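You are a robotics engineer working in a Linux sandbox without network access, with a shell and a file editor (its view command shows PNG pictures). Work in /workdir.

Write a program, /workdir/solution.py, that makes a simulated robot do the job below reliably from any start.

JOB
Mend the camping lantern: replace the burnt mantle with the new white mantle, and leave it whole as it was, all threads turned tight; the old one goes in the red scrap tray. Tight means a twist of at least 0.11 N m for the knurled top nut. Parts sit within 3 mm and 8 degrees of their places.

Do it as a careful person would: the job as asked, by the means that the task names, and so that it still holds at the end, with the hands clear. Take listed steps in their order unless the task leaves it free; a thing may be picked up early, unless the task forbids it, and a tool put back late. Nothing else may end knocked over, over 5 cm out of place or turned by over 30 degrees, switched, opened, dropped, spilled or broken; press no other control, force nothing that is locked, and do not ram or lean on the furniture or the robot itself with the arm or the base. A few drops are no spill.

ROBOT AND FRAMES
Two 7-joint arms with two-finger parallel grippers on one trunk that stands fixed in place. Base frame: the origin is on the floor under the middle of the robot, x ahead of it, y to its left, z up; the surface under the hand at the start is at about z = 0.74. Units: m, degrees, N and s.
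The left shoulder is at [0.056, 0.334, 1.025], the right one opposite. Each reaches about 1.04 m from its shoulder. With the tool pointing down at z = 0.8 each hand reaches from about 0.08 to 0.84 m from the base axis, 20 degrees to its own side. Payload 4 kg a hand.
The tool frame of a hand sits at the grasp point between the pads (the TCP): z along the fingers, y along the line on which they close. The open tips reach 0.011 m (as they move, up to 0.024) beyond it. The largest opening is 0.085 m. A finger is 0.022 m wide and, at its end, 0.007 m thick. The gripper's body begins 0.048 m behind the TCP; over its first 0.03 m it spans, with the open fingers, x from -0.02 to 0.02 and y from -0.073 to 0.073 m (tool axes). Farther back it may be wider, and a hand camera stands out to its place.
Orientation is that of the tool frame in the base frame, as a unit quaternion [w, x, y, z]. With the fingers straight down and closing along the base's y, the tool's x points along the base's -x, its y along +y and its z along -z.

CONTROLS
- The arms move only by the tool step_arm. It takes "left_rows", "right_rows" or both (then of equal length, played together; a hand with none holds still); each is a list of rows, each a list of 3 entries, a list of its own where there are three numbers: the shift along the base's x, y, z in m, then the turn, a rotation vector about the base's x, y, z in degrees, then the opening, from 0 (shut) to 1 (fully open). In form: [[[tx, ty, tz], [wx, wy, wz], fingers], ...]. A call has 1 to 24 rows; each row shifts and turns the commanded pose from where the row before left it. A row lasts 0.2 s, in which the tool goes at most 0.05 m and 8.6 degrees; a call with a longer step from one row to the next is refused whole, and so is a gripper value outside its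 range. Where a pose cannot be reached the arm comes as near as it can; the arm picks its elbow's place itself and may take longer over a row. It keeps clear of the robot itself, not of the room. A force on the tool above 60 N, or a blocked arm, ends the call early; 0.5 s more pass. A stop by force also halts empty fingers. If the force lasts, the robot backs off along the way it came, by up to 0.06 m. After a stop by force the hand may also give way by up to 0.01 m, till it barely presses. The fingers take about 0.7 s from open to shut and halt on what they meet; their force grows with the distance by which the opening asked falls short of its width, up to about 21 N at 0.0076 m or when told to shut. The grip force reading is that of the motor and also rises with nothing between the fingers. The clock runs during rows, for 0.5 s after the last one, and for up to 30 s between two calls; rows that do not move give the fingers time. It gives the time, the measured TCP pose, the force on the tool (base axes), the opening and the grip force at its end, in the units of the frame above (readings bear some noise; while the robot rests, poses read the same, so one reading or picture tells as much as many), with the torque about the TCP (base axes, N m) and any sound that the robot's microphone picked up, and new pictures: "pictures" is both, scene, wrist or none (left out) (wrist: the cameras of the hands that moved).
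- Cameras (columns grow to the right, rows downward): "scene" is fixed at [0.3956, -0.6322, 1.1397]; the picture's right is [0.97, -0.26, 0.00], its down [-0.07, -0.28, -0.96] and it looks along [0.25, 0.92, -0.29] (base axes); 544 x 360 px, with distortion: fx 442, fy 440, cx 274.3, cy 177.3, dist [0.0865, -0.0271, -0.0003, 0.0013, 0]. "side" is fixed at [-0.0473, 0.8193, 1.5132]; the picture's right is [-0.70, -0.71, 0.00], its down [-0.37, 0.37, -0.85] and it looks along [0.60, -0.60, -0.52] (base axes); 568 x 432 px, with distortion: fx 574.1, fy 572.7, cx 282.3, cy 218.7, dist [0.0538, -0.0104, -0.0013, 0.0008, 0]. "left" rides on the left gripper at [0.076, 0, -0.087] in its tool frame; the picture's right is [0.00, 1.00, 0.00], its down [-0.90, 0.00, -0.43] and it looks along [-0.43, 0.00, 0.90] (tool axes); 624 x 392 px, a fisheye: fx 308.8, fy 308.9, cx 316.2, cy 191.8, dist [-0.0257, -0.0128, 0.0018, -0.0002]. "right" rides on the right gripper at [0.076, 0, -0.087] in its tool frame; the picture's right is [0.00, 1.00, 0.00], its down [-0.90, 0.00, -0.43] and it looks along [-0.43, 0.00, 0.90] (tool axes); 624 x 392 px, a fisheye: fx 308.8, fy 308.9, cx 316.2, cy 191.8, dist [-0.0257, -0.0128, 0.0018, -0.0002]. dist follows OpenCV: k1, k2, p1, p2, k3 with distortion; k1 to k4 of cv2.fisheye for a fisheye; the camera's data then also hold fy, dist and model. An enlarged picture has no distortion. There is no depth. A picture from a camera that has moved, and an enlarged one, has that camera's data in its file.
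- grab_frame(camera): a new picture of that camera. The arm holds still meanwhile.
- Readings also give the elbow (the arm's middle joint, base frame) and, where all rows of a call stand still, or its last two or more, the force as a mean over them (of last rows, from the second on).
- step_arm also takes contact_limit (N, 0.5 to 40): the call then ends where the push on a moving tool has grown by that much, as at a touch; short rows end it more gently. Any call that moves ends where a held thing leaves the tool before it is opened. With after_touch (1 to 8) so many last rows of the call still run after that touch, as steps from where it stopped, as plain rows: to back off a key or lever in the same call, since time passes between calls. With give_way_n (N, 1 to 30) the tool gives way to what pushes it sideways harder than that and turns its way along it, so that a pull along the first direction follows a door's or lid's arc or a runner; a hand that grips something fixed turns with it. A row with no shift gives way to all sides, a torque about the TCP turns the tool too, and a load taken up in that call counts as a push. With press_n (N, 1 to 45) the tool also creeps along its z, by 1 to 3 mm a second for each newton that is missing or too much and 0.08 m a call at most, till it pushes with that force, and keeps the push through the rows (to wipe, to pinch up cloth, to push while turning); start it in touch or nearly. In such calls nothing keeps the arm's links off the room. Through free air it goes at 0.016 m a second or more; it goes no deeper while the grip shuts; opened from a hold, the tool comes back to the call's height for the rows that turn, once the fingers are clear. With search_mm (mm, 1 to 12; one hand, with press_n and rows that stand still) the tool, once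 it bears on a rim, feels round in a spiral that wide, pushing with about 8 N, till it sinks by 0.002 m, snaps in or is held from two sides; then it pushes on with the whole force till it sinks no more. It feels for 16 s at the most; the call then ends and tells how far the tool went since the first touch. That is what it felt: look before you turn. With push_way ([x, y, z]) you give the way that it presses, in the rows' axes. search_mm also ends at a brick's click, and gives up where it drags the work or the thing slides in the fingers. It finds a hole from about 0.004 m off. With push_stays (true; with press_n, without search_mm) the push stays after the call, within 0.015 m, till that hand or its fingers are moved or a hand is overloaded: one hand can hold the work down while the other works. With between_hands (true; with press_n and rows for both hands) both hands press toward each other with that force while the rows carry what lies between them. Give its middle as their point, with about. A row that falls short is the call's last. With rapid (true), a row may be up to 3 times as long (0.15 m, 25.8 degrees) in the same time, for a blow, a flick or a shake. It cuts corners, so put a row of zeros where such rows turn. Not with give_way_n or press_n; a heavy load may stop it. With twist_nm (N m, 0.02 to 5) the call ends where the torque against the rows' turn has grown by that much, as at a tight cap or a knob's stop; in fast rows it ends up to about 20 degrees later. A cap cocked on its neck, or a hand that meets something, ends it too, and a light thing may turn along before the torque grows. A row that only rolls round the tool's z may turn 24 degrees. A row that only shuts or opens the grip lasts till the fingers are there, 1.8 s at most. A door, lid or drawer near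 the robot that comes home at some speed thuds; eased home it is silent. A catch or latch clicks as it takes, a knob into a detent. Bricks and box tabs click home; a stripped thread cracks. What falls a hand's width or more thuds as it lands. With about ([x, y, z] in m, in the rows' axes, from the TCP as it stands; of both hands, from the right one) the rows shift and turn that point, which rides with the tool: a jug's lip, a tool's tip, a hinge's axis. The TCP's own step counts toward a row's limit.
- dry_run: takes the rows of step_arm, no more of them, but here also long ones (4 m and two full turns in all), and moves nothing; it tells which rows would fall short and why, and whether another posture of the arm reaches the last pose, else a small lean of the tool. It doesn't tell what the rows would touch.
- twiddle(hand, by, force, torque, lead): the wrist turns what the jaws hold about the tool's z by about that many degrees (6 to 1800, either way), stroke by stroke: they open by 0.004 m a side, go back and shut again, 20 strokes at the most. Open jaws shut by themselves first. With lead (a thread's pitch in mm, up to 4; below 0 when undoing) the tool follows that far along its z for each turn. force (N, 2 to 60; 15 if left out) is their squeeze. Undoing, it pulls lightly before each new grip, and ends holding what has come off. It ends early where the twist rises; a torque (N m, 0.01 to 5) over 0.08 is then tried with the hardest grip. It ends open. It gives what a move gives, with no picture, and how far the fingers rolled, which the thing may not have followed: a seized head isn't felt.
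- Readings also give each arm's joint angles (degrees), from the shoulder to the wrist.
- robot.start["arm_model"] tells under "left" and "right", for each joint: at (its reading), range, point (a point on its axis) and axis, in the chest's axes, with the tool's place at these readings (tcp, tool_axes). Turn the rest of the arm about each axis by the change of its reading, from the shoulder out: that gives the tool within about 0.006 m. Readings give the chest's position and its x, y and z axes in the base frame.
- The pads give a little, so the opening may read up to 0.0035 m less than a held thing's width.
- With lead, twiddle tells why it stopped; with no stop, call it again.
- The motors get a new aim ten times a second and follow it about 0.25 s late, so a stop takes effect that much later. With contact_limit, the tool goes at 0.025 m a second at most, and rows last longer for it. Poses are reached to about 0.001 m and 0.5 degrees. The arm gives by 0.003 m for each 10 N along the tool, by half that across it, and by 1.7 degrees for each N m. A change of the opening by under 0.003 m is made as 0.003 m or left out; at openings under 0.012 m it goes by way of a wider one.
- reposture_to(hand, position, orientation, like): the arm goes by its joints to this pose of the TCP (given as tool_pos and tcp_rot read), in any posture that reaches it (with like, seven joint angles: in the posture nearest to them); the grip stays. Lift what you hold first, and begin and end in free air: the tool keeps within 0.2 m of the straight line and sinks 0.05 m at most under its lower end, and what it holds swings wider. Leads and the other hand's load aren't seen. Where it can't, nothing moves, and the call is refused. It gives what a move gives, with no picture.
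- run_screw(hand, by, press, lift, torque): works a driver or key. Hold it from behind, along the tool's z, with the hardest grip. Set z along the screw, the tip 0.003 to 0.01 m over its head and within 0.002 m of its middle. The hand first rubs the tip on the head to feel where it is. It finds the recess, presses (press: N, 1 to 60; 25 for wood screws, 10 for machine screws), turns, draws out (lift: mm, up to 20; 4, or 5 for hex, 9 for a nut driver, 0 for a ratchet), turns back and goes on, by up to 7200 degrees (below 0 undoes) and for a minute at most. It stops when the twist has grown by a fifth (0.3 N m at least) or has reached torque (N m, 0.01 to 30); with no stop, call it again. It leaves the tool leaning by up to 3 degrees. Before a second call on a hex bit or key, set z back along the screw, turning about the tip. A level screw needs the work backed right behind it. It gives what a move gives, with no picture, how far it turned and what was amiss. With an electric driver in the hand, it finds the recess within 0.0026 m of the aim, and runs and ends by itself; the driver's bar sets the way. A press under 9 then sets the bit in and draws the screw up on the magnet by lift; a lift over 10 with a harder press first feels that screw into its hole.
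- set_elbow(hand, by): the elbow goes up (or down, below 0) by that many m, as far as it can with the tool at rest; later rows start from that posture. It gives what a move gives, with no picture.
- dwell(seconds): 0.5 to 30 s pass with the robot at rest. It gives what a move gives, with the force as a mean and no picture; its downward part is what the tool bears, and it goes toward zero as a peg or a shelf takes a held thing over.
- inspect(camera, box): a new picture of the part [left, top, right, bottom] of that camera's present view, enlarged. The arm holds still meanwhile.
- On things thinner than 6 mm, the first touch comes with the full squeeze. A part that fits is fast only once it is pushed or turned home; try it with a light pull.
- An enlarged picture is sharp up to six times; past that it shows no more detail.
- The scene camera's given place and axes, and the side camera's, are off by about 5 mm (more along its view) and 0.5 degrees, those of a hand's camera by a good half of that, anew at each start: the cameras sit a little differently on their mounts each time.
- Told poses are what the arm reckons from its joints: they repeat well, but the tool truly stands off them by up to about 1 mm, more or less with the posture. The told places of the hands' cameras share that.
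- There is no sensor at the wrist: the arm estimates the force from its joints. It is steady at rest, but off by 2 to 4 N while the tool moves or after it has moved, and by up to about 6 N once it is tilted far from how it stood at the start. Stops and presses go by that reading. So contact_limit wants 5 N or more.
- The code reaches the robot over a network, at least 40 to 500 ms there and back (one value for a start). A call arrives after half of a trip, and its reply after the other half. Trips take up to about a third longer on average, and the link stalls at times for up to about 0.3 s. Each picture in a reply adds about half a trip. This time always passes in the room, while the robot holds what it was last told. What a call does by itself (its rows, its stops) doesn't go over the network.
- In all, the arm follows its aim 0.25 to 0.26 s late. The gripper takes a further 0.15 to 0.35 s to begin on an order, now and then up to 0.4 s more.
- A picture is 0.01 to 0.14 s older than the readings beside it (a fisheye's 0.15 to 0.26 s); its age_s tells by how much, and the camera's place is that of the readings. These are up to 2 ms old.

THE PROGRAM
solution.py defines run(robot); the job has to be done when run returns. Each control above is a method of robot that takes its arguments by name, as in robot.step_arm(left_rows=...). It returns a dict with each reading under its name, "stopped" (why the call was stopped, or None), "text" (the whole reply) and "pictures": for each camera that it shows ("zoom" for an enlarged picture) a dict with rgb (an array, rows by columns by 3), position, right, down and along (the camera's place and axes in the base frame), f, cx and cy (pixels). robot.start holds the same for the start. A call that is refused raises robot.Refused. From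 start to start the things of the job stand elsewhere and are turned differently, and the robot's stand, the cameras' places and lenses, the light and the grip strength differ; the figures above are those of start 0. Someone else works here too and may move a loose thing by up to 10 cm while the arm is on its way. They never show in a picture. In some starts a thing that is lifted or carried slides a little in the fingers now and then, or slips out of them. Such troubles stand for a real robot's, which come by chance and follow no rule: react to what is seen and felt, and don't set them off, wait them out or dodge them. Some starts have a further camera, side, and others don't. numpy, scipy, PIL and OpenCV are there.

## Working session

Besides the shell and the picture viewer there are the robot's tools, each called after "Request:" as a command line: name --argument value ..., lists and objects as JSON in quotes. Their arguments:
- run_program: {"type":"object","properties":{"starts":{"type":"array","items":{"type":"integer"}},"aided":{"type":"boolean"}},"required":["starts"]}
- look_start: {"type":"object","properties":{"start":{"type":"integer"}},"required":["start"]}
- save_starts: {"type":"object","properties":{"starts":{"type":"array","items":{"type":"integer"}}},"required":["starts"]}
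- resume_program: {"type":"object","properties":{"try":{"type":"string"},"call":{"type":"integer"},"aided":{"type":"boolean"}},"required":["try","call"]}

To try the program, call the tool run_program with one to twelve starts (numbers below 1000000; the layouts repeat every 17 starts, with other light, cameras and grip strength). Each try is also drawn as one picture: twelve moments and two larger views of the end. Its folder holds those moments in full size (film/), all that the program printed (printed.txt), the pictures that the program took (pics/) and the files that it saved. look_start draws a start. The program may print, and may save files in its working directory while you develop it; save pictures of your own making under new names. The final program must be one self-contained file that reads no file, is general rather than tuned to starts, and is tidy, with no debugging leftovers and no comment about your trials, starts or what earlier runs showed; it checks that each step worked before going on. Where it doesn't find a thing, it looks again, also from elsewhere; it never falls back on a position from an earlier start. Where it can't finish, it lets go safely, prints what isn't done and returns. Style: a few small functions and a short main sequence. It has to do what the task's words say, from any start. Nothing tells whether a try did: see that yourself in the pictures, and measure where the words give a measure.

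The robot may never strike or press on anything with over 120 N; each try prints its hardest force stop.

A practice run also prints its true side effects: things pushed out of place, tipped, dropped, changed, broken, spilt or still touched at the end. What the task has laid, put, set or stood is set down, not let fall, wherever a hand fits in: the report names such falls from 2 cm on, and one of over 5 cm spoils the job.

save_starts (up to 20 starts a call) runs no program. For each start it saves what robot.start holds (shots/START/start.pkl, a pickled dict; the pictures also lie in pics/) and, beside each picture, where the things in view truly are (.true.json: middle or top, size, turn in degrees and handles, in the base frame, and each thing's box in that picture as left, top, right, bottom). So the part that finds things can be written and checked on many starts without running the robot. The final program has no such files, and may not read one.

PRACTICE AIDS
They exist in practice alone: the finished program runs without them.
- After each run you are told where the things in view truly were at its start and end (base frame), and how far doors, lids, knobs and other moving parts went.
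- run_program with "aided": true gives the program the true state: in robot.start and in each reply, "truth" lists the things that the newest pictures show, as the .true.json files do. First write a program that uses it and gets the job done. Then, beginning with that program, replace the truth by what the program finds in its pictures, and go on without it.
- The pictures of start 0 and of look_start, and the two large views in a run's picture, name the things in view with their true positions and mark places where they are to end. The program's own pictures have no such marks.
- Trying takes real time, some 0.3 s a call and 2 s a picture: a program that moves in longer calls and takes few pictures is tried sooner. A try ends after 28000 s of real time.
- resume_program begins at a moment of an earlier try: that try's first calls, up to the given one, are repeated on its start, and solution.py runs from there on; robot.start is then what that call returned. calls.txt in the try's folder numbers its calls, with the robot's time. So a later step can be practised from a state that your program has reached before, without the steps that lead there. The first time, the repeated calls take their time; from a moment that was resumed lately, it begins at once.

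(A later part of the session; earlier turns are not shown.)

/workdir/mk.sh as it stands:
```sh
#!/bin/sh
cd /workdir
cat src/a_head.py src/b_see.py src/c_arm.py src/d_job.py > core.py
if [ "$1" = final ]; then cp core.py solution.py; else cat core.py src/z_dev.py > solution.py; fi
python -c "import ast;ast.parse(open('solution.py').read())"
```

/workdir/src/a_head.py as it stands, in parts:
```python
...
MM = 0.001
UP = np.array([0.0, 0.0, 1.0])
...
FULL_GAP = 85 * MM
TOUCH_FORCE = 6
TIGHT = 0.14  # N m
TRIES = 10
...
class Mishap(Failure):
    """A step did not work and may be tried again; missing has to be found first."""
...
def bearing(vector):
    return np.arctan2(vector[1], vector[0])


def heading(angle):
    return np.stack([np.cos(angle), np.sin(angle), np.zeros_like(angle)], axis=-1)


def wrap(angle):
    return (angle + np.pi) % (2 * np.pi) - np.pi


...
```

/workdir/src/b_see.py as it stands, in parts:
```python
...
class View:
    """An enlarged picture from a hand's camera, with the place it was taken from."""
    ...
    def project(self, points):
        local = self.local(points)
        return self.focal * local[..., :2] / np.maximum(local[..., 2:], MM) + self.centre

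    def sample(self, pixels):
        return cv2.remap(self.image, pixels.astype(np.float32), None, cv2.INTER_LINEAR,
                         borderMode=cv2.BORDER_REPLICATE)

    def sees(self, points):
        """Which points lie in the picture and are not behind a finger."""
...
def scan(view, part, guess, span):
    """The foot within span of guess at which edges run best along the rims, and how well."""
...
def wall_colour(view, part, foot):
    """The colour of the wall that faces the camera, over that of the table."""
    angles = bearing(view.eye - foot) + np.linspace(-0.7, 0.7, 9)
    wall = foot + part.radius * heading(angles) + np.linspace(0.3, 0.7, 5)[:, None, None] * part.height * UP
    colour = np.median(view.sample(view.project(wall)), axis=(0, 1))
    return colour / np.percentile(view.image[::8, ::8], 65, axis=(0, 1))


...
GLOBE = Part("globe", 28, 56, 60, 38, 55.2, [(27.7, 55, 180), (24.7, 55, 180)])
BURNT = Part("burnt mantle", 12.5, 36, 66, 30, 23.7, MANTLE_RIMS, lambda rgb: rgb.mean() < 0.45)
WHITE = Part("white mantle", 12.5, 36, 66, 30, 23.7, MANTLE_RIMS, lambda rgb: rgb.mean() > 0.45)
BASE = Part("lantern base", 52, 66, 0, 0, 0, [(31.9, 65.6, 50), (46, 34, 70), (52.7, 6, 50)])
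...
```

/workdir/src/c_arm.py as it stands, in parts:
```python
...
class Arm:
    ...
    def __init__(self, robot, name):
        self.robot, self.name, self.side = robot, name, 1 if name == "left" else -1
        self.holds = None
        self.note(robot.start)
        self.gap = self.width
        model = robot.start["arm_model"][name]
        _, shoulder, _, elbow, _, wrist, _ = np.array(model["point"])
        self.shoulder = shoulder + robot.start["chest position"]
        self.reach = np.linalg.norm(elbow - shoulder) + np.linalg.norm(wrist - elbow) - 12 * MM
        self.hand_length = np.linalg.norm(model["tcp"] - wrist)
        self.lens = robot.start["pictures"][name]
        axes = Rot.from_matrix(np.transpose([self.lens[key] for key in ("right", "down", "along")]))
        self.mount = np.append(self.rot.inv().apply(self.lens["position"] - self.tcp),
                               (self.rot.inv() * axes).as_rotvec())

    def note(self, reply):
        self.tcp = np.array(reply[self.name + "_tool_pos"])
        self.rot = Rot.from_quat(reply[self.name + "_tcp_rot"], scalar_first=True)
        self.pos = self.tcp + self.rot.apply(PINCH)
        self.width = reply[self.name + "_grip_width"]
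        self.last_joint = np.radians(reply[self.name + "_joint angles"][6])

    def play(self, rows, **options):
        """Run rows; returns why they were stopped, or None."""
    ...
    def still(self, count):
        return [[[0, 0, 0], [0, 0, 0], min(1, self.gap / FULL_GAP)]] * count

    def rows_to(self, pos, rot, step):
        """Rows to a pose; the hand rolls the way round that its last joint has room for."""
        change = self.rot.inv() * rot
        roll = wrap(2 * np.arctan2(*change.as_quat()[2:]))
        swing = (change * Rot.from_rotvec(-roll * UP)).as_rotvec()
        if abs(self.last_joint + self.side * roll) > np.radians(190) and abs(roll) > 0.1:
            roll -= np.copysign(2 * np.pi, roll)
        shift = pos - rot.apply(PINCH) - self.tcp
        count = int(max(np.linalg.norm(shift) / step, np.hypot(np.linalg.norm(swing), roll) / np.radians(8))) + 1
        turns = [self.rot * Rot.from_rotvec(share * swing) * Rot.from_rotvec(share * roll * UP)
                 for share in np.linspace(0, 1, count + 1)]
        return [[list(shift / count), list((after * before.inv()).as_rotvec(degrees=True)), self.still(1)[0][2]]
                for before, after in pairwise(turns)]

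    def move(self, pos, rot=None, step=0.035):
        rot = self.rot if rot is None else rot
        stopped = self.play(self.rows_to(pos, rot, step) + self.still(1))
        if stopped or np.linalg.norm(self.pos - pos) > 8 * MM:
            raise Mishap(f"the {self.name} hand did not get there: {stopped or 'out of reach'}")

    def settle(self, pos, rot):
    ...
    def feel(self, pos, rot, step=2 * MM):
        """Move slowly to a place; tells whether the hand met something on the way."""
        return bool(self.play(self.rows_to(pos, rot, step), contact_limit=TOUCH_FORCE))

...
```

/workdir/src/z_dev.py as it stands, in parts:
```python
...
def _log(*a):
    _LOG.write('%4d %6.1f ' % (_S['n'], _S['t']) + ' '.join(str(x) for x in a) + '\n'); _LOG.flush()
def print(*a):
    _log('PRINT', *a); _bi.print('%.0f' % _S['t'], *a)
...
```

```bash
cd /workdir && cat src/d_job.py src/z_dev.py
```

```text
# Finding

def search(arm, thing, around):
    """Look for a thing at the height of around, from one high place after another."""
    rot = pointing_down()
    arm.set_gap(FULL_GAP)
    for dx, dy in ((0, 0), (0, 0.13), (0, -0.13), (-0.1, 0), (0.08, 0.26), (0.08, -0.26), (0.1, 0)):
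        lookout = arm.nearest(at_height(around + [dx - 0.1, dy, 0], LOOKOUT), rot)
        for ahead, aside in product((0.1, 0.24, -0.06), (0, -0.18, 0.18)):
            if np.linalg.norm(arm.pos - lookout) > 5 * MM:
                arm.travel(lookout, rot)
            tile = at_height(lookout + [ahead, aside, 0], around[2])
            guess = thing.spot(arm.look(tile, 0.15), tile, 0.11)
            if guess is None:
                continue
            # A picture of the thing on the leaflet does not keep its place when seen from elsewhere.
            step_aside = np.array([0.02, np.copysign(0.07, guess[1] - lookout[1]), 0])
            arm.travel(arm.nearest(at_height(guess + [-0.08, 0, 0] + step_aside, LOOKOUT), rot), rot)
            foot = thing.spot(arm.look(guess + thing.height * UP, thing.radius + 0.03), guess, 8 * MM)
            if foot is not None and apart(foot, guess) < 12 * MM:
                return foot
    raise Failure(f"the {thing.name} is nowhere to be seen")


def sight(arm, thing, span=20 * MM, **options):
    """Measure anew where a thing stands that is in view."""
    view = arm.look(thing.foot + thing.height / 2 * UP, thing.radius + span + 12 * MM)
    foot = thing.spot(view, thing.foot, span, **options)
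    if foot is None:
        raise Mishap(f"the {thing.name} is not where it was", thing)
    thing.foot = foot


def place_lantern(foot):
    for part in filter(in_lantern, PARTS):
        part.foot = at_height(foot, part.foot[2])
    BASE.foot = at_height(foot, TABLE)


def find_again(arm, thing):
    """Find the lantern by its uppermost wide part, then the thing, in it or on the table."""
    top = next((part for part in (HOOD, SHIELD) if in_lantern(part) and part is not thing), RING)
    if thing is not TRAY:
        place_lantern(search(arm, top, at_height(BASE.foot, top.seat)))
    if thing in PARTS:
        seat = at_height(BASE.foot, thing.seat)
        if thing.spot(arm.look(seat, thing.radius + 0.03), seat, 5 * MM) is not None:
            thing.foot = seat
            return
    if thing is not BASE:
        thing.foot = search(arm, thing, at_height(thing.foot, TABLE))


def circle_lantern(arm, yaws, height):
    """Views of the lantern with the hand turned above it."""
    views = []
    for yaw in yaws:
        rot = pointing_down(arm.side * yaw)
        arm.travel(arm.nearest(at_height(BASE.foot, height), rot), rot)
        views.append(arm.look(BASE.foot + 0.095 * UP, 0.075))
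    return views


def survey(robot):
    """Find the things of the job; returns the arm that reaches them best, and the other one."""
    left, right = Arm(robot, "left"), Arm(robot, "right")
    right.rest()
    middle = np.array([0.6, 0.05, TABLE])
    BASE.foot = at_height(search(left, HOOD, at_height(middle, HOOD.seat)), TABLE)
    for part in (BURNT, GLOBE, SHIELD, HOOD, NUT):
        part.foot = at_height(BASE.foot, NUT_DOWN if part is NUT else part.seat)
    WHITE.foot, TRAY.foot = search(left, WHITE, BASE.foot), search(left, TRAY, BASE.foot)

    def stretch(arm):
        return max(apart(arm.shoulder, thing.foot) + extra for thing, extra in ((BASE, 0.14), (WHITE, 0), (TRAY, 0)))

    arm, helper = sorted((left, right), key=stretch)
    helper.rest()
    return arm, helper


def learn_camera(arm):
    """Work out how the hand's camera really sits on its mount."""
    arm.set_gap(FULL_GAP)
    views = circle_lantern(arm, (0, 120, 240), ROD_TOP + 0.115)
    views += circle_lantern(arm, (240, 180, 120, 60, 0), travel_height(None))
    arm.mount, foot = calibrate(views, HOOD.foot, arm.mount)
    place_lantern(foot)


# Handling

def take(arm, part, *goals):
    """Pinch a part so that the hand can bring it to the goals; returns the hand's turn."""
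    rot = choose_turn(arm, part, *goals)
    arm.set_gap(part.width + 22 * MM)
    for _ in range(3):
        expected = part.foot
        above = travel_height(None) if in_lantern(part) else expected[2] + part.height + 25 * MM
        arm.travel(at_height(expected, above), rot)
        sight(arm, part)
        if apart(part.foot, expected) < 3 * MM:
            break
    if in_lantern(part):
        sight(arm, BASE, 5 * MM)
    pinch = pinch_on(part, part.foot, rot)
    arm.move(at_height(pinch, above), rot)
    if arm.feel(pinch, rot, step=5 * MM):
        raise Mishap(f"the hand met something on its way to the {part.name}", part)
    sight(arm, part, 4 * MM, least=0.25)
    if apart(arm.pos, part.foot) > 0.7 * MM:
        arm.settle(pinch_on(part, part.foot, rot), rot)
    arm.set_gap(0)
    note_hold(arm, part)
    return rot


def note_hold(arm, part):
    """Check that the fingers hold the part, and measure how it sits in them."""
    if abs(arm.width - part.width) > 3.5 * MM:
        raise Mishap(f"the fingers did not get the {part.name}", part)
    arm.holds = part
    part.foot = fit(arm.look(part.foot + part.height / 2 * UP, part.radius + 15 * MM), part, part.foot)
    arm.hang = arm.rot.inv().apply(part.foot - arm.pos)


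def held_foot(arm):
    return arm.pos + arm.rot.apply(arm.hang)


def lower(arm, foot, rot, slow_from):
    """Lower the held part onto a place till it rests; returns by how much it stayed too high."""
    pos = foot - rot.apply(arm.hang)
    arm.travel(pos + slow_from * UP, rot)
    arm.feel(pos - 8 * MM * UP, rot)
    return held_foot(arm)[2] - foot[2]


def let_go(arm, z):
    """Open the fingers, rise, and see that the part stands at height z."""
    part, arm.holds = arm.holds, None
    part.foot = at_height(held_foot(arm), z)
    arm.set_gap(part.width + 22 * MM)
    above = travel_height(None) if in_lantern(part) else z + part.height + 25 * MM
    arm.move(at_height(arm.pos, above), step=0.015)
    sight(arm, part, 10 * MM)


def set_down(arm, foot, rot):
    part = arm.holds
    if lower(arm, foot, rot, 15 * MM) > 6 * MM:
        raise Mishap(f"something is in the way under the {part.name}", TRAY)
    let_go(arm, foot[2])


def lay_aside(arm, part):
    goal = free_spot(arm, part)
    set_down(arm, goal, take(arm, part, goal))


def scrap(arm, part):
    """Stand a part in the tray."""
    TRAY.foot = search(arm, TRAY, TRAY.foot)
    goal = at_height(TRAY.foot, TRAY.floor)
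    set_down(arm, goal, take(arm, part, goal))
    TRAY.foot = search(arm, TRAY, TRAY.foot)
    if apart(part.foot, TRAY.foot) > 30 * MM:
        raise Mishap(f"the {part.name} is not in the tray")


def check_hold(arm):
    """See that the held part has not slid in the fingers."""
    part, expected = arm.holds, held_foot(arm)
    foot = part.spot(arm.look(expected + part.height / 2 * UP, part.radius + 15 * MM), expected, 4 * MM, least=0.25)
    if foot is None or apart(foot, expected) > 0.8 * MM:
        raise Mishap(f"the {part.name} slid in the fingers")
    arm.hang = arm.rot.inv().apply(foot - arm.pos)


def mount(arm, part):
    """Lower a part over the rod onto its seat."""
    if in_lantern(part):
        return
    rot = take(arm, part, BASE.foot)
    for attempt in range(7):
        arm.travel(at_height(BASE.foot, travel_height(part)), rot)
        check_hold(arm)
        sight(arm, BASE, 8 * MM, least=0.35)
        seat = at_height(BASE.foot, part.seat) + (attempt > 1) * 0.8 * MM * heading(attempt * 0.8 * np.pi)
        pos = seat - rot.apply(arm.hang)
        arm.settle(pos + (ROD_TOP + 4 * MM - part.seat) * UP, rot)
        met = part.seat < ROD_TOP - 0.05 and arm.feel(pos + 12 * MM * UP, rot, step=3 * MM)
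        if not met:
            arm.feel(pos - 5 * MM * UP, rot)
        if held_foot(arm)[2] < part.seat + 2 * MM:
            let_go(arm, part.seat)
            if apart(part.foot, BASE.foot) > 3 * MM:
                raise Mishap(f"the {part.name} does not sit in its place", part)
            return
        arm.move(at_height(arm.pos, travel_height(part)), rot, step=0.01)
    raise Mishap(f"the {part.name} does not go down onto its seat")


# The top nut

def hold_tank(arm, helper):
    """Press the helper's fingertips on the tank, clear of the valve knob and the filler cap."""
    arm.set_gap(FULL_GAP)
    views = circle_lantern(arm, (0, 120, 240), travel_height(None) + 8 * MM)
    knob = knob_bearing(views, BASE.foot)
    ways = helper.side * np.radians(np.arange(70, 181, 5))
    room = np.minimum(abs(wrap(ways - knob)), abs(wrap(ways - knob - np.pi / 2)))
    way = ways[(np.minimum(room, 0.9) - 0.08 * abs(abs(ways) - 2.2)).argmax()]
    arm.move(at_height(arm.pos, travel_height(None) + 8 * MM), pointing_down(arm.side * 120))
    rot = pointing_down(np.degrees(way) + 180, 50, -90 * helper.side)
    pos = BASE.foot + 41.5 * MM * heading(way) + 45 * MM * UP
    helper.gap = 0
    helper.move(pos + 7 * MM * UP - rot.apply(0.1 * UP), rot)
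    helper.at_tank = True
    helper.move(pos + 7 * MM * UP - rot.apply(0.02 * UP), rot, step=0.02)
    if helper.feel(pos + 7 * MM * UP, rot, step=5 * MM) or not helper.feel(pos - 6 * MM * UP, rot):
        raise Mishap("the helping hand did not come to rest on the tank", BASE)
    helper.play(helper.still(5), press_n=15, push_way=[0, 0, -1], push_stays=True)


def leave_tank(helper):
    if helper.at_tank:
        helper.move(helper.pos + 8 * MM * UP, step=4 * MM)
        helper.move(helper.pos - helper.rot.apply(0.1 * UP), step=0.02)
        helper.at_tank = False
        helper.move(np.array([0.33, 0.36 * helper.side, LOOKOUT + 0.03]), pointing_down())


def measure_nut(arm):
    """The nut's place and height, where two lines of sight to it cross."""
    normal, product_sum = np.zeros((3, 3)), np.zeros(3)
    top = 13 * MM * UP
    for yaw in (170, 90):
        arm.move(at_height(NUT.foot, travel_height(None)), pointing_down(arm.side * yaw))
        view = arm.look(NUT.foot + top, 25 * MM)
        foot = NUT.spot(view, NUT.foot, 7 * MM, least=0.35)
        if foot is None:
            raise Mishap("the top nut is not on the rod", NUT)
        ray = unit(foot + top - view.eye)
        across = np.eye(3) - np.outer(ray, ray)
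        normal, product_sum = normal + across, product_sum + across @ view.eye
    NUT.foot = np.linalg.solve(normal, product_sum) - top


def turn_nut(arm, by, **limits):
    """Turn the nut by that many degrees; returns why that ended early, or nothing."""
    rot = pointing_down(arm.side * 90)
    arm.settle(pinch_on(NUT, at_height(NUT.foot, np.clip(NUT.foot[2], NUT_DOWN, ROD_TOP)), rot), rot)
    reply = arm.robot.twiddle(hand=arm.name, by=by, lead=np.sign(by), force=30, **limits)
    arm.note(reply)
    arm.gap = arm.width
    return reply["stopped"] or ""


def remove_nut(arm, helper):
    """Unscrew the nut and stand it on the table."""
    if not in_lantern(NUT):
        return lay_aside(arm, NUT)
    hold_tank(arm, helper)
    for _ in range(8):
        arm.set_gap(NUT.width + 15 * MM)
        measure_nut(arm)
        if "come off" in turn_nut(arm, -900):
            break
    else:
        raise Mishap("the top nut does not come off")
    arm.gap, arm.holds = 0, NUT
    arm.hang = arm.rot.inv().apply(-NUT.grip * UP)
    arm.move(arm.pos + 10 * MM * UP, step=5 * MM)
    leave_tank(helper)
    return set_down(arm, free_spot(arm, NUT), pointing_down())


def fit_nut(arm, helper):
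    """Stand the nut on the rod and screw it down tight."""
    mount(arm, NUT)
    hold_tank(arm, helper)
    ended = ""
    for _ in range(8):
        arm.set_gap(NUT.width + 15 * MM)
        measure_nut(arm)
        if "torque asked" in ended and NUT.foot[2] < NUT_DOWN + 1.5 * MM:
            leave_tank(helper)
            return
        ended = turn_nut(arm, 900, torque=TIGHT)
    raise Failure("the top nut is not shown to be tight")


# The job

def tidy_up(arm, helper):
    """After a mishap: the helper stands back and the working hand becomes free."""
    leave_tank(helper)
    if arm.holds:
        rot = arm.rot
        set_down(arm, free_spot(arm, arm.holds), rot)
    arm.set_gap(max(arm.gap, arm.width + 15 * MM))


def persist(arm, helper, step, *args):
    """Do a step; after a mishap put things in order and do it again."""
    mishap = None
    for _ in range(TRIES):
        try:
            if mishap:
                tidy_up(arm, helper)
                if mishap.missing:
                    find_again(arm, mishap.missing)
            return step(arm, *args)
        except Mishap as latest:
            print(f"Trying again: {latest}.")
            mishap = latest
    raise Failure(str(mishap))


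def run(robot):
    arm, helper = survey(robot)
    helper.at_tank = False
    try:
        persist(arm, helper, learn_camera)
        persist(arm, helper, remove_nut, helper)
        for part in (HOOD, SHIELD, GLOBE):
            persist(arm, helper, lay_aside, part)
        persist(arm, helper, scrap, BURNT)
        for part in (WHITE, GLOBE, SHIELD, HOOD):
            persist(arm, helper, mount, part)
        persist(arm, helper, fit_nut, helper)
        print("The lantern is mended.")
    except Failure as failure:
        print(f"Not finished: {failure}.")
        tidy_up(arm, helper)
    arm.rest()


# ---- development harness ----
import pickle as _pk, traceback as _tb, builtins as _bi
np.set_printoptions(precision=1, suppress=True, linewidth=200)
_LOG = open('log.txt', 'w'); _T = {}; _S = {'t': 0, 'n': 0}; _REC = []
def _log(*a):
    _LOG.write('%4d %6.1f ' % (_S['n'], _S['t']) + ' '.join(str(x) for x in a) + '\n'); _LOG.flush()
def print(*a):
    _log('PRINT', *a); _bi.print('%.0f' % _S['t'], *a)
_KEY = {'top nut': 'nut', 'hood': 'hood', 'heat shield': 'shield', 'globe': 'globe', 'burnt mantle': 'burnt', 'white mantle': 'white', 'lantern base': 'base', "globe's ring": 'base', 'scrap tray': 'tray'}
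def _tr(name):
    for k, t in _T.items():
        if _KEY[name] in k: return t
def _ts(name):
    t = _tr(name)
    return '' if t is None else 'T(%.0f %.0f %.0f t%d y%d)' % (t['centre'][0] * 1e3, t['centre'][1] * 1e3, t['foot_top_z'][0] * 1e3, t['tilt'], t['yaw'])
class _Robot:
    def __init__(s, r): s._r = r; s.start = r.start; s.Refused = r.Refused; s._up(r.start)
    def _up(s, r):
        _S['t'] = r.get('time', _S['t'])
        for t in r.get('truth') or []:
            if 'centre' in t: _T[t['name']] = t
    def __getattr__(s, n):
        f = getattr(s._r, n)
        def g(**k):
            _S['n'] += 1
            r = f(**k); s._up(r)
            extra = [l for l in r['text'].split('\n') if any(w in l for w in ('thud', 'crack', 'click', 'out of reach', 'fell short', 'itself'))]
            h = 'left' if 'left_rows' in k or k.get('hand') == 'left' else 'right'
            if n == 'twiddle': _log('TWIDDLE', k, np.array(r[h + '_tool_pos']) * 1e3, r[h + '_ft_force'], [l for l in r['text'].split('\n') if not l.startswith(('left_', 'right_', 'chest', 'time', 'truth'))], _ts('top nut'), _ts('lantern base'))
            elif r.get('stopped') or extra: _log('  stop', h, np.array(r[h + '_tool_pos']) * 1e3, r[h + '_ft_force'], (r.get('stopped') or '')[:50], [e[:160] for e in extra] or '')
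            return r
        return g
_scan0 = scan
def scan(view, part, guess, span):
    f, sc = _scan0(view, part, guess, span); _S['sc'] = sc; return f, sc
def _wrap_spot(cls):
    f0 = cls.spot
    def spot(self, view, guess, span, **k):
        _S['sc'] = 0; f = f0(self, view, guess, span, **k); t = _tr(self.name)
        e = '' if f is None or t is None else 'err %s' % ((f[:2] - t['centre'][:2]) * 1e3)
        if f is not None or span < 0.1 or _S['sc'] > 0.35:
            _log('  spot', self.name, 'span %.0f sc %.2f' % (span * 1e3, _S['sc']), None if f is None else f * 1e3, '' if f is None else 'd %s' % ((f - guess)[:2] * 1e3), e, _ts(self.name))
        return f
    cls.spot = spot
_wrap_spot(Part); _wrap_spot(Tray)
_v0 = View.__init__
def _v(self, picture, tool_pos, tool_rot, gap, mount):
    _v0(self, picture, tool_pos, tool_rot, gap, mount)
    _REC.append(dict(n=_S['n'], jpg=cv2.imencode('.jpg', picture['rgb'], [1, 95])[1], f=picture['f'], cx=picture['cx'], cy=picture['cy'], pos=tool_pos, quat=tool_rot.as_quat(), gap=gap, mount=mount.copy(), truth=dict(_T), ctx=_S.get('ctx')))
View.__init__ = _v
def _trace(name):
    f0 = globals()[name]
    def f(*a, **k):
        d = name + ' ' + ' '.join(x.name for x in a if isinstance(x, (Part, Tray))); _S['ctx'] = d
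        if name in _PRE: _log(d)
        r = f0(*a, **k)
        if name == 'choose_turn': _log('  turn', np.round(r.as_euler('ZYZ', degrees=True)) if abs(r.as_matrix()[2, 2]) < .999 else 'yaw %.0f' % np.degrees(bearing(r.apply([-1, 0, 0]))))
        if name == 'knob_bearing': _log('  knob %.0f' % np.degrees(wrap(r)), 'true %s' % (_tr('lantern base') and np.degrees(wrap(np.radians(_tr('lantern base')['yaw'] - 90))).round()))
        if name == 'calibrate': _log('  mount', (r[0] - a[2])[:3] * 1e3, np.degrees((r[0] - a[2])[3:]).round(2), r[1] * 1e3, _ts('hood'))
        if name == 'measure_nut': _log('  nut', NUT.foot * 1e3, _ts('top nut'))
        if name in ('note_hold', 'check_hold'): _log('  ' + name, a[0].hang * 1e3, 'w %.1f' % (a[0].width * 1e3))
        return r
    globals()[name] = f
_PRE = ('search', 'take', 'mount', 'set_down', 'let_go', 'hold_tank', 'leave_tank', 'find_again', 'learn_camera', 'scrap')
for _n in _PRE + ('choose_turn', 'knob_bearing', 'calibrate', 'measure_nut', 'note_hold', 'check_hold'): _trace(_n)
_run0 = run
def run(robot):
    try: _run0(_Robot(robot))
    except Exception:
        _log(_tb.format_exc()); _bi.print(_tb.format_exc()[-400:])
    _log('END', *[_KEY[n] + _ts(n) for n in _KEY if 'ring' not in n])
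    _pk.dump(_REC, open('rec.pkl', 'wb'))
```

```bash
cd /workdir && ls runs/ && ls runs/011_start0 runs/011_start0/pics | head -20 && sed -n 1,200p runs/011_start0/log.txt | cut -c1-220 | head -90
```

```text
002_start11
003_start0
004_start0
005_start0
005_start1
005_start12
005_start5
005_start6
005_start9
006_start0
006_start12
007_start0
008_start0
008_start12
008_start9
009_start0
009_start1
009_start11
009_start13
009_start5
009_start6
009_start7
009_start9
010_start0
010_start10
010_start13
010_start15
010_start16
010_start2
010_start3
010_start8
011_start0
011_start13
011_start8
runs/011_start0:
calls.txt
film
film.png
log.txt
pics
printed.txt
rec.pkl
solution.py

runs/011_start0/pics:
000_left.json
000_left.png
000_right.json
000_right.png
000_scene.json
000_scene.png
000_side.json
000_side.png
005_zoom.json
   1    4.0 search hood
   4    7.8   spot hood span 110 sc 0.66 [608.1 157.9 864. ] d [  8.1 107.9] err [ 4.1 -2.1] T(604 160 864 t0 y-125)
   6   10.3   spot hood span 8 sc 0.85 [608.7 158.4 864. ] d [0.6 0.5] err [ 4.7 -1.6] T(604 160 864 t0 y-125)
   6   10.3 search white mantle
   9   13.4   spot white mantle span 110 sc 0.57 [598.2 118.8 740. ] d [-10.5 -39.6] err [ 71.2 195.8] T(527 -77 740 t0 y105)
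  11   15.5   spot white mantle span 8 sc 0.46 [599.2 121.2 740. ] d [1.  2.4] err [ 72.2 198.2] T(527 -77 740 t0 y105)
  11   15.5 search scrap tray
  34   28.2   spot scrap tray span 110 sc 0.00 [696.7 -73.6 740. ] d [  88. -102.] err [ 6.7 -3.6] T(690 -70 740 t0 y-90)
  36   30.1   spot scrap tray span 8 sc 0.00 [695.7 -72.6 740. ] d [-1.  1.] err [ 5.7 -2.6] T(690 -70 740 t0 y-90)
  37   31.5 learn_camera 
  54   56.3   spot hood span 20 sc 0.86 [608.4 158.5 864. ] d [-0.2  0.1] err [ 4.4 -1.5] T(604 160 864 t0 y-125)
  54   56.3   spot hood span 20 sc 0.90 [604.7 164.6 864. ] d [-4.   6.3] err [0.7 4.6] T(604 160 864 t0 y-125)
  54   56.3   spot hood span 20 sc 0.91 [601.6 158.4 864. ] d [-7.1  0.1] err [-2.4 -1.6] T(604 160 864 t0 y-125)
  54   56.3   spot hood span 20 sc 0.79 [601.5 158.2 864. ] d [-7.2 -0.2] err [-2.5 -1.8] T(604 160 864 t0 y-125)
  54   56.3   spot hood span 20 sc 0.79 [601.4 162.1 864. ] d [-7.3  3.7] err [-2.6  2.1] T(604 160 864 t0 y-125)
  54   56.3   spot hood span 20 sc 0.79 [604.6 164.2 864. ] d [-4.1  5.8] err [0.6 4.2] T(604 160 864 t0 y-125)
  54   56.3   spot hood span 20 sc 0.77 [608.3 162.5 864. ] d [-0.4  4.1] err [4.3 2.5] T(604 160 864 t0 y-125)
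  54   56.3   spot hood span 20 sc 0.82 [608.5 158.8 864. ] d [-0.2  0.4] err [ 4.5 -1.2] T(604 160 864 t0 y-125)
  54   56.3   spot hood span 4 sc 0.86 [604.9 160.4 864. ] d [ 0.  -0.1] err [0.9 0.4] T(604 160 864 t0 y-125)
  54   56.3   spot hood span 4 sc 0.91 [604.8 160.7 864. ] d [-0.   0.3] err [0.8 0.7] T(604 160 864 t0 y-125)
  54   56.3   spot hood span 4 sc 0.90 [605.  160.5 864. ] d [0.1 0.1] err [1.  0.5] T(604 160 864 t0 y-125)
  54   56.3   spot hood span 4 sc 0.79 [604.8 160.4 864. ] d [-0.1  0. ] err [0.8 0.4] T(604 160 864 t0 y-125)
  54   56.3   spot hood span 4 sc 0.78 [605.  160.3 864. ] d [ 0.1 -0.1] err [1.  0.3] T(604 160 864 t0 y-125)
  54   56.3   spot hood span 4 sc 0.79 [604.8 160.2 864. ] d [-0.  -0.2] err [0.8 0.2] T(604 160 864 t0 y-125)
  54   56.3   spot hood span 4 sc 0.77 [605.  160.3 864. ] d [ 0.1 -0.2] err [1.  0.3] T(604 160 864 t0 y-125)
  54   56.3   spot hood span 4 sc 0.82 [604.9 160.5 864. ] d [0.  0.1] err [0.9 0.5] T(604 160 864 t0 y-125)
  54   56.3   mount [3.4 1.4 0.3] [-0.1  0.1  0. ] [604.9 160.4 864. ] T(604 160 864 t0 y-125)
  54   56.3 hold_tank 
  61   68.8   knob 144 true 145.0
  67   88.6 PRINT Trying again: the helping hand did not come to rest on the tank.
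  67   88.6 leave_tank 
  71   97.5 find_again lantern base
  71   97.5 search hood
  74  102.9   spot hood span 110 sc 0.78 [604.3 159.9 864. ] d [-0.5 -0.5] err [ 0.3 -0.1] T(604 160 864 t0 y-125)
  76  104.8   spot hood span 8 sc 0.80 [605.1 160.5 864. ] d [0.8 0.6] err [1.1 0.5] T(604 160 864 t0 y-125)
  76  104.8 hold_tank 
  83  117.0   knob 146 true 145.0
  88  130.8 PRINT Trying again: the helping hand did not come to rest on the tank.
  88  130.8 leave_tank 
  92  139.8 find_again lantern base
  92  139.8 search hood
  95  145.2   spot hood span 110 sc 0.79 [604.3 160.2 864. ] d [-0.8 -0.3] err [0.3 0.2] T(604 160 864 t0 y-125)
  97  147.2   spot hood span 8 sc 0.80 [604.8 160.3 864. ] d [0.5 0.1] err [0.8 0.3] T(604 160 864 t0 y-125)
  97  147.2 hold_tank 
 104  159.5   knob 144 true 145.0
 109  173.3   stop right [624.  107.7 794.7] [-1.1, -0.5, 0.5] stopped in row 7 (right hand): the force on the to 
 113  179.4   spot top nut span 7 sc 0.64 [604.7 160.1 889. ] d [-0.1 -0.2] err [0.7 0.1] T(604 160 889 t0 y-125)
 115  182.8   spot top nut span 7 sc 0.64 [604.5 160.3 889. ] d [-0.3  0.1] err [0.5 0.3] T(604 160 889 t0 y-125)
 115  182.8   nut [604.6 160.2 889. ] T(604 160 889 t0 y-125)
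 120  254.8 TWIDDLE {'hand': 'left', 'by': -900, 'lead': np.int64(-1), 'force': 30} [605.5 160.1 916.9] [1.7, -1.8, -1.8] ['fingers rolled: -801.0', 'strokes: 6'] T(605 160 891 t0 y-35) T(605 160 740 t0 y-125)
 123  261.6   spot top nut span 7 sc 0.65 [603.7 160.8 889. ] d [-0.9  0.6] err [-1.3  0.8] T(605 160 891 t0 y-35)
 125  265.0   spot top nut span 7 sc 0.60 [604.9 162.3 889. ] d [0.3 2.1] err [-0.1  2.3] T(605 160 891 t0 y-35)
 125  265.0   nut [604.9 160.6 891.3] T(605 160 891 t0 y-35)
 127  342.0 TWIDDLE {'hand': 'left', 'by': -900, 'lead': np.int64(-1), 'force': 30} [604.9 159.7 920.3] [3.2, 0.4, -2.3] ['fingers rolled: -900.0', 'strokes: 6'] T(605 160 894 t0 y150) T(605 160 740 t0 y-125)
 130  346.8   spot top nut span 7 sc 0.64 [603.6 161.2 891.3] d [-1.3  0.6] err [-1.4  1.2] T(605 160 894 t0 y150)
 132  350.2   spot top nut span 7 sc 0.62 [604.7 162.2 891.3] d [-0.3  1.6] err [-0.3  2.2] T(605 160 894 t0 y150)
 132  350.2   nut [604.7 161.  893. ] T(605 160 894 t0 y150)
 135  380.1 TWIDDLE {'hand': 'left', 'by': -900, 'lead': np.int64(-1), 'force': 30} [605.  159.8 925.5] [0.8, -0.4, -3.6] ['fingers rolled: -440.0', 'strokes: 3', 'stopped: it has come off its thread and is still held'] 
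 136  381.6 leave_tank 
 137  383.1 PRINT Trying again: the right hand did not get there: out of reach.
 137  383.1 leave_tank 
 140  390.9 set_down 
 144  398.6   stop left [545.1 300.9 765.3] [2.1, -0.4, 0.0] stopped in row 11 (left hand): the force on the to 
 144  398.6 let_go 
 147  401.7   spot top nut span 10 sc 0.66 [545.  300.2 740. ] d [-0.1 -0.7] err [0.  1.2] T(545 299 740 t0 y-126)
 148  403.6 take top nut
 148  403.6   turn yaw 0
 153  411.0   spot top nut span 20 sc 0.70 [544.9 300.4 740. ] d [-0.1  0.1] err [-0.1  1.4] T(545 299 740 t0 y-126)
 156  414.5   spot top nut span 4 sc 0.52 [544.9 300.4 740. ] d [-0.  0.] err [-0.1  1.4] T(545 299 740 t0 y-126)
 158  416.6   note_hold [-0.   0.3  7.7] w 21.6
 158  416.6 set_down 
 160  420.9   stop left [544.9 300.  765.8] [1.7, -1.8, -0.4] stopped in row 11 (left hand): the force on the to 
 160  420.9 let_go 
 163  424.0   spot top nut span 10 sc 0.68 [544.9 300.4 740. ] d [-0.1  0.1] err [-0.1  0.4] T(545 300 740 t0 y-125)
 163  424.0 take hood
 163  424.0   turn yaw 0
 167  430.6   spot hood span 20 sc 0.91 [605.8 160.4 864. ] d [1.1 0.1] err [-0.2  0.4] T(606 160 864 t0 y-125)
 168  430.6   spot lantern base span 5 sc 0.87 [605.1 160.6 740. ] d [0.3 0.3] err [0.1 0.6] T(605 160 740 t0 y-125)
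 171  434.8   spot hood span 4 sc 0.88 [605.9 160.5 864. ] d [0.1 0.1] err [-0.1  0.5] T(606 160 864 t0 y-125)
 173  436.8   note_hold [ 0.1  0.4 20.1] w 31.7
 173  436.8 set_down 
 177  445.1   stop left [445.3 220.9 777.7] [1.7, 0.2, -0.8] stopped in row 10 (left hand): the force on the to 
 177  445.1 let_go 
 180  448.5   spot hood span 10 sc 0.90 [445.  219.9 740. ] d [-0.2 -1.4] err [-0.   0.9] T(445 219 740 t0 y-124)
 180  448.5 take heat shield
 180  448.5   turn yaw 0
 184  454.8   spot heat shield span 20 sc 0.72 [606.1 160.5 850. ] d [1.3 0.2] err [0.1 0.5] T(606 160 850 t0 y-125)
 185  454.8   spot lantern base span 5 sc 0.88 [605.3 161.3 740. ] d [0.2 0.7] err [0.3 1.3] T(605 160 740 t0 y-125)
 188  459.7   spot heat shield span 4 sc 0.63 [606.1 160.3 850. ] d [-0.  -0.2] err [0.1 0.3] T(606 160 850 t0 y-125)
 190  461.9   note_hold [-0.3  0.3 16.3] w 17.5
```

```bash
cd /workdir && cat t1.py | head -50; cat mont.py; cat > rec.py <<'EOF'
import pickle, cv2, numpy as np, importlib, core
from scipy.spatial.transform import Rotation as Rot
np.set_printoptions(precision=2, suppress=True, linewidth=200)
def load(p): return pickle.load(open(p+'/rec.pkl','rb'))
def rgb(r): return cv2.imdecode(r['jpg'],1)
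def view(r): return core.View(dict(rgb=rgb(r),f=r['f'],cx=r['cx'],cy=r['cy']), r['pos'], Rot.from_quat(r['quat']), r['gap'], r['mount'])
def true(r,key):
    for k,t in r['truth'].items():
        if key in k: return np.array([t['centre'][0],t['centre'][1],t['foot_top_z'][0]])
EOF
cat > t2.py <<'EOF'
from rec import *
for s in (0,8,13):
    R=load('runs/011_start%d'%s)
    for r in R:
        v=view(r)
        for key,part in (('white',core.WHITE),('burnt',core.BURNT),('nut',core.NUT)):
            if key not in (r['ctx'] or '') and not (key=='burnt' and r['ctx'].startswith('let_go')): continue
            f=true(r,key)
            if f is None or not v.sees(f[None]+[0,0,part.height]).all(): continue
            g,sc=core.scan(v,part,f,0.008)
            if sc<0.45: continue
            a=core.bearing(v.eye-g)+np.linspace(-.7,.7,9)
            wall=g+part.radius*core.heading(a)+np.linspace(.3,.7,5)[:,None,None]*part.height*core.UP
            c=np.median(v.sample(v.project(wall)),axis=(0,1))
            print(s,r['n'],r['ctx'],key,'%.2f'%sc,c.round(),np.percentile(v.image[::8,::8],65,axis=(0,1)).round())
EOF
python t2.py
```

```text
import pickle,time,sys
from core import *
from dims import C
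np.set_printoptions(precision=2,suppress=True,linewidth=170)
c,s_=np.cos(np.radians(25.5)),np.sin(np.radians(25.5))
A0=np.array([[0,1,0],[-c,0,-s_],[-s_,0,c]]); E0=np.array([0.076,0,-0.087])
def conv(m): return np.r_[E0+m[:3]@A0,Rot.from_matrix(A0.T@Rot.from_rotvec(m[3:]).as_matrix()).as_rotvec()]
def V(r,m): return View(r['pic'],r['pos'],Rot.from_quat(r['quat'],scalar_first=True),r['w'],conv(m))
D=pickle.load(open('D.pkl','rb'))
PARTS=dict(nut=NUT,hood=HOOD,shield=SHIELD,globe=GLOBE,burnt=BURNT,white=WHITE)
if __name__=='__main__':
  from collections import defaultdict
  out=defaultdict(list); t0=time.time()
  for (run,s),(rec,m,foot) in D.items():
    if run!='005': continue
    off=foot-C(rec[0],'hood'); off[2]=0
    for r in rec:
        n,_,k=r['tag'].partition('_'); v=V(r,m)
        todo=[]
        if n in PARTS and k!='held2': todo.append((n,PARTS[n]))
        if r['tag']=='bare': todo.append(('base',RING))
        if k in('held','on') and n!='white' or r['tag']=='bare': todo.append(('base',BASE))
        for nn,p in todo:
            g=C(r,nn)+off
            f,sc=scan(v,p,g+[0.004,-0.003,0],0.02); f2=fit(v,p,f)
            out[r['tag']+' '+nn+('R' if p is RING else '')].append((sc,(f2-g)[:2]*1e3,wall_colour(v,p,f2)))
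  for k,o in out.items():
    print('%-22s'%k,' '.join('%.2f(%4.1f %4.1f)'%(a,*b) for a,b,_ in o), *(np.array([[c.mean(),c[0]/c[2]] for _,_,c in o]).T if k.split()[1] in('nut','white','burnt') else ''))
  print(time.time()-t0)
import sys
from PIL import Image
def mont(files,out,cols=2,size=None):
    ims=[Image.open(f).convert('RGB') if isinstance(f,str) else Image.fromarray(f) for f in files]
    if size: ims=[i.resize(size) for i in ims]
    W=max(i.size[0] for i in ims);H=max(i.size[1] for i in ims)
    m=Image.new('RGB',(W*cols,H*((len(ims)+cols-1)//cols)))
    for i,im in enumerate(ims): m.paste(im,((i%cols)*W,(i//cols)*H))
    m.save(out)
if __name__=='__main__':
    mont(sys.argv[3:],sys.argv[1],int(sys.argv[2]))
0 113 measure_nut  nut 0.66 [93. 15.  3.] [183. 108.  81.]
0 115 measure_nut  nut 0.65 [146.  32.   4.] [170. 109.  87.]
0 123 measure_nut  nut 0.65 [109.  23.   3.] [200. 117.  90.]
0 125 measure_nut  nut 0.63 [146.  34.   4.] [176. 114.  89.]
0 130 measure_nut  nut 0.66 [100.  24.   3.] [176. 112.  82.]
0 132 measure_nut  nut 0.63 [149.  39.   5.] [170. 114.  89.]
0 153 choose_turn top nut nut 0.71 [96. 67. 25.] [141. 146. 149.]
0 156 choose_turn top nut nut 0.54 [95. 64. 17.] [112. 114. 117.]
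0 158 note_hold top nut nut 0.49 [94. 64. 18.] [108. 109. 113.]
8 10 search white mantle white 0.80 [192. 194. 195.] [185. 178. 183.]
8 12 search white mantle white 0.88 [227. 229. 230.] [189. 190. 194.]
8 51 measure_nut  nut 0.67 [105.  22.   4.] [189. 115.  72.]
8 53 measure_nut  nut 0.61 [147.  34.   4.] [182. 114.  77.]
8 59 measure_nut  nut 0.65 [107.  21.   3.] [181. 106.  65.]
8 61 measure_nut  nut 0.59 [132.  31.   5.] [169. 104.  70.]
8 70 measure_nut  nut 0.65 [96. 21.  3.] [170. 113.  69.]
8 72 measure_nut  nut 0.61 [135.  32.   5.] [173. 117.  81.]
8 92 choose_turn top nut nut 0.69 [91. 62. 23.] [146. 149. 155.]
8 95 choose_turn top nut nut 0.52 [91. 61. 18.] [115. 116. 121.]
8 97 note_hold top nut nut 0.49 [97. 65. 18.] [113. 112. 115.]
8 185 choose_turn burnt mantle burnt 0.64 [33. 27. 26.] [142. 128. 129.]
8 186 choose_turn burnt mantle burnt 0.66 [34. 27. 26.] [157. 146. 149.]
8 189 choose_turn burnt mantle burnt 0.54 [34. 27. 25.] [106.  87.  76.]
8 204 let_go  burnt 0.84 [27. 16. 16.] [153.  20.  23.]
8 215 search burnt mantle burnt 0.89 [30. 20. 20.] [175. 170. 172.]
8 217 search burnt mantle burnt 0.93 [33. 21. 20.] [180.  36.  41.]
8 226 choose_turn burnt mantle burnt 0.87 [31. 20. 20.] [164.  25.  29.]
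8 237 search burnt mantle burnt 0.89 [30. 20. 20.] [171. 166. 169.]
8 239 search burnt mantle burnt 0.92 [33. 21. 20.] [177.  35.  40.]
8 248 choose_turn burnt mantle burnt 0.86 [26. 16. 16.] [144.  20.  23.]
8 259 search burnt mantle burnt 0.88 [30. 19. 19.] [169. 164. 167.]
8 261 search burnt mantle burnt 0.93 [35. 23. 22.] [189.  38.  43.]
8 270 choose_turn burnt mantle burnt 0.85 [27. 17. 16.] [150.  22.  25.]
8 281 search burnt mantle burnt 0.88 [33. 22. 22.] [183. 178. 181.]
8 283 search burnt mantle burnt 0.93 [34. 22. 21.] [184.  37.  42.]
8 292 choose_turn burnt mantle burnt 0.88 [32. 20. 20.] [163.  25.  29.]
8 303 search burnt mantle burnt 0.89 [28. 18. 17.] [159. 155. 157.]
8 305 search burnt mantle burnt 0.93 [31. 20. 19.] [173.  34.  38.]
8 314 choose_turn burnt mantle burnt 0.86 [31. 20. 20.] [163.  25.  29.]
8 325 search burnt mantle burnt 0.88 [28. 17. 18.] [161. 157. 159.]
8 327 search burnt mantle burnt 0.93 [34. 21. 21.] [183.  36.  41.]
8 336 choose_turn burnt mantle burnt 0.87 [28. 18. 17.] [152.  22.  26.]
8 347 search burnt mantle burnt 0.90 [26. 17. 17.] [152. 148. 150.]
8 349 search burnt mantle burnt 0.93 [34. 22. 21.] [182.  36.  41.]
8 358 choose_turn burnt mantle burnt 0.86 [28. 18. 18.] [153.  22.  26.]
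8 369 search burnt mantle burnt 0.89 [31. 20. 20.] [168. 163. 166.]
8 371 search burnt mantle burnt 0.92 [34. 22. 21.] [184.  37.  42.]
8 380 choose_turn burnt mantle burnt 0.88 [29. 19. 19.] [158.  23.  27.]
8 391 search burnt mantle burnt 0.88 [30. 19. 19.] [165. 161. 163.]
8 393 search burnt mantle burnt 0.92 [34. 22. 22.] [186.  37.  42.]
8 402 choose_turn burnt mantle burnt 0.85 [31. 19. 19.] [164.  25.  29.]
13 34 search white mantle white 0.84 [192. 198. 197.] [175. 180. 189.]
13 36 search white mantle white 0.82 [196. 205. 212.] [158. 166. 175.]
13 76 measure_nut  nut 0.65 [90. 17.  4.] [170. 103.  82.]
13 78 measure_nut  nut 0.63 [127.  29.   3.] [160. 116.  93.]
13 85 measure_nut  nut 0.67 [103.  27.   4.] [176. 109.  86.]
13 87 measure_nut  nut 0.63 [147.  37.   5.] [173. 124.  99.]
13 96 measure_nut  nut 0.67 [112.  31.   4.] [169. 115.  86.]
13 98 measure_nut  nut 0.64 [140.  36.   5.] [156. 116.  92.]
13 124 choose_turn top nut nut 0.68 [102.  77.  30.] [145. 152. 160.]
13 127 choose_turn top nut nut 0.60 [99. 70. 22.] [110. 114. 121.]
13 129 note_hold top nut nut 0.50 [90. 62. 17.] [106. 110. 116.]
13 200 choose_turn burnt mantle burnt 0.69 [37. 31. 29.] [137. 109. 105.]
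13 201 choose_turn burnt mantle burnt 0.70 [37. 29. 28.] [143. 135. 140.]
13 204 choose_turn burnt mantle burnt 0.57 [38. 31. 30.] [116.  98.  87.]
13 213 let_go  burnt 0.82 [26. 18. 18.] [142.  15.  18.]
13 224 search burnt mantle burnt 0.85 [25. 16. 17.] [167. 175. 183.]
13 226 search burnt mantle burnt 0.91 [28. 18. 18.] [152.  37.  42.]
13 235 choose_turn burnt mantle burnt 0.80 [24. 16. 16.] [134.  16.  18.]
13 246 search burnt mantle burnt 0.84 [25. 16. 16.] [164. 171. 179.]
13 248 search burnt mantle burnt 0.91 [28. 19. 19.] [157.  38.  43.]
13 257 choose_turn burnt mantle burnt 0.83 [28. 19. 18.] [155.  20.  23.]
13 268 search burnt mantle burnt 0.85 [25. 17. 17.] [168. 176. 184.]
13 270 search burnt mantle burnt 0.90 [25. 17. 17.] [147.  35.  41.]
13 279 choose_turn burnt mantle burnt 0.83 [28. 19. 19.] [150.  19.  22.]
13 290 search burnt mantle burnt 0.85 [25. 17. 17.] [166. 173. 181.]
13 292 search burnt mantle burnt 0.90 [25. 17. 17.] [151.  35.  40.]
13 301 choose_turn burnt mantle burnt 0.81 [24. 16. 16.] [134.  16.  19.]
13 312 search burnt mantle burnt 0.84 [24. 15. 16.] [164. 172. 180.]
13 314 search burnt mantle burnt 0.91 [26. 18. 17.] [151.  36.  41.]
13 323 choose_turn burnt mantle burnt 0.81 [26. 18. 18.] [146.  19.  22.]
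13 334 search burnt mantle burnt 0.86 [24. 16. 15.] [161. 169. 177.]
13 336 search burnt mantle burnt 0.90 [25. 16. 16.] [141.  32.  38.]
13 345 choose_turn burnt mantle burnt 0.82 [27. 19. 19.] [150.  19.  22.]
13 356 search burnt mantle burnt 0.85 [25. 16. 16.] [159. 167. 175.]
13 358 search burnt mantle burnt 0.91 [22. 15. 15.] [136.  33.  38.]
13 367 choose_turn burnt mantle burnt 0.80 [23. 15. 15.] [133.  16.  19.]
13 378 search burnt mantle burnt 0.83 [22. 14. 14.] [147. 154. 161.]
13 380 search burnt mantle burnt 0.90 [24. 16. 15.] [138.  33.  38.]
13 389 choose_turn burnt mantle burnt 0.82 [28. 19. 20.] [154.  20.  23.]
13 400 search burnt mantle burnt 0.84 [25. 16. 17.] [163. 171. 179.]
13 402 search burnt mantle burnt 0.90 [25. 16. 16.] [147.  34.  39.]
13 411 choose_turn burnt mantle burnt 0.84 [30. 21. 20.] [158.  21.  25.]
```

```bash
cd /workdir && python - <<'EOF'
import re
def sub(fn, a, b, n=1):
    s=open(fn).read(); assert s.count(a)>=1, (fn,a); open(fn,'w').write(s.replace(a,b))
B,C,D,Z='src/b_see.py','src/c_arm.py','src/d_job.py','src/z_dev.py'
sub(B,'''    """The colour of the wall that faces the camera, over that of the table."""''','''    """The colour of the wall that faces the camera, over the picture's brightness."""''')
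sub(B,"np.percentile(view.image[::8, ::8], 65, axis=(0, 1))","np.percentile(view.image[::8, ::8].max(axis=-1), 65)")
sub(B,"lambda rgb: rgb.mean() < 0.45)","lambda rgb: rgb.max() < 0.45)")
sub(B,"lambda rgb: rgb.mean() > 0.45)","lambda rgb: rgb.min() > max(0.45, 0.6 * rgb.max()))")
sub(C,'''        self.holds = None
        self.note(robot.start)''','''        self.holds, self.hang, self.at_tank = None, None, False
        self.note(robot.start)''')
sub(C,'''        if abs(self.last_joint + self.side * roll) > np.radians(190) and abs(roll) > 0.1:
            roll -= np.copysign(2 * np.pi, roll)
''','''        if abs(roll) > 0.3:
            roll = self.side * (wrap(self.last_joint + self.side * roll - ROLL_MIDDLE) + ROLL_MIDDLE - self.last_joint)
''')
sub(C,'''        stopped = self.play(self.rows_to(pos, rot, step) + self.still(1))
        if stopped or np.linalg.norm(self.pos - pos) > 8 * MM:
            raise Mishap(f"the {self.name} hand did not get there: {stopped or 'out of reach'}")
''','''        for near in (3 * MM, 3 * MM, 8 * MM):
            stopped = self.play(self.rows_to(pos, rot, step) + self.still(1))
            if stopped:
                break
            if np.linalg.norm(self.pos - pos) < near:
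                return
        raise Mishap(f"the {self.name} hand did not get there: {stopped or 'out of reach'}")
''')
sub('src/a_head.py','TOUCH_FORCE = 6\n','ROLL_MIDDLE = np.radians(30)  # of the last joint, over the hand\'s turns that the job needs\nTOUCH_FORCE = 6\n')
sub(D,"not helper.feel(pos - 6 * MM * UP, rot)","not helper.feel(pos - 15 * MM * UP, rot)")
sub(D,"    helper.at_tank = False\n    try:","    try:")
sub(D,"guess, 8 * MM)\n            if foot is not None and","guess, 8 * MM)\n            if foot is not None and")
sub(Z,"            if n == 'twiddle':","""            j = np.array(r.get(h + '_joint angles', [0] * 7)); rg = np.array(s.start['arm_model'][h]['range'])
            if n in ('step_arm', 'twiddle') and ((j < rg[:, 0] + 4) | (j > rg[:, 1] - 4)).any(): _log('  joints', h, j, np.array(r[h + '_tool_pos']) * 1e3)
            if n == 'twiddle':""")
sub(Z,"if f is not None or span < 0.1 or _S['sc'] > 0.35:","if (f is not None or span < 0.1 or _S['sc'] > 0.35) and _S.get('ctx') != 'calibrate ':")
sub(Z,"'T(%.0f %.0f %.0f t%d y%d)'","'T(%.0f %.0f %.1f t%d y%d)'")
EOF
./mk.sh; python -c "
import pickle
s=pickle.load(open('shots/0/start.pkl','rb')); print(s['arm_model']['left']['range'], s['arm_model']['right']['range'])"
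```

```text
[[-175.0, 175.0], [-126.0, 126.0], [-175.0, 175.0], [2.0, 145.0], [-175.0, 175.0], [-117.0, 117.0], [-175.0, 175.0]] [[-175.0, 175.0], [-126.0, 126.0], [-175.0, 175.0], [2.0, 145.0], [-175.0, 175.0], [-117.0, 117.0], [-175.0, 175.0]]
```

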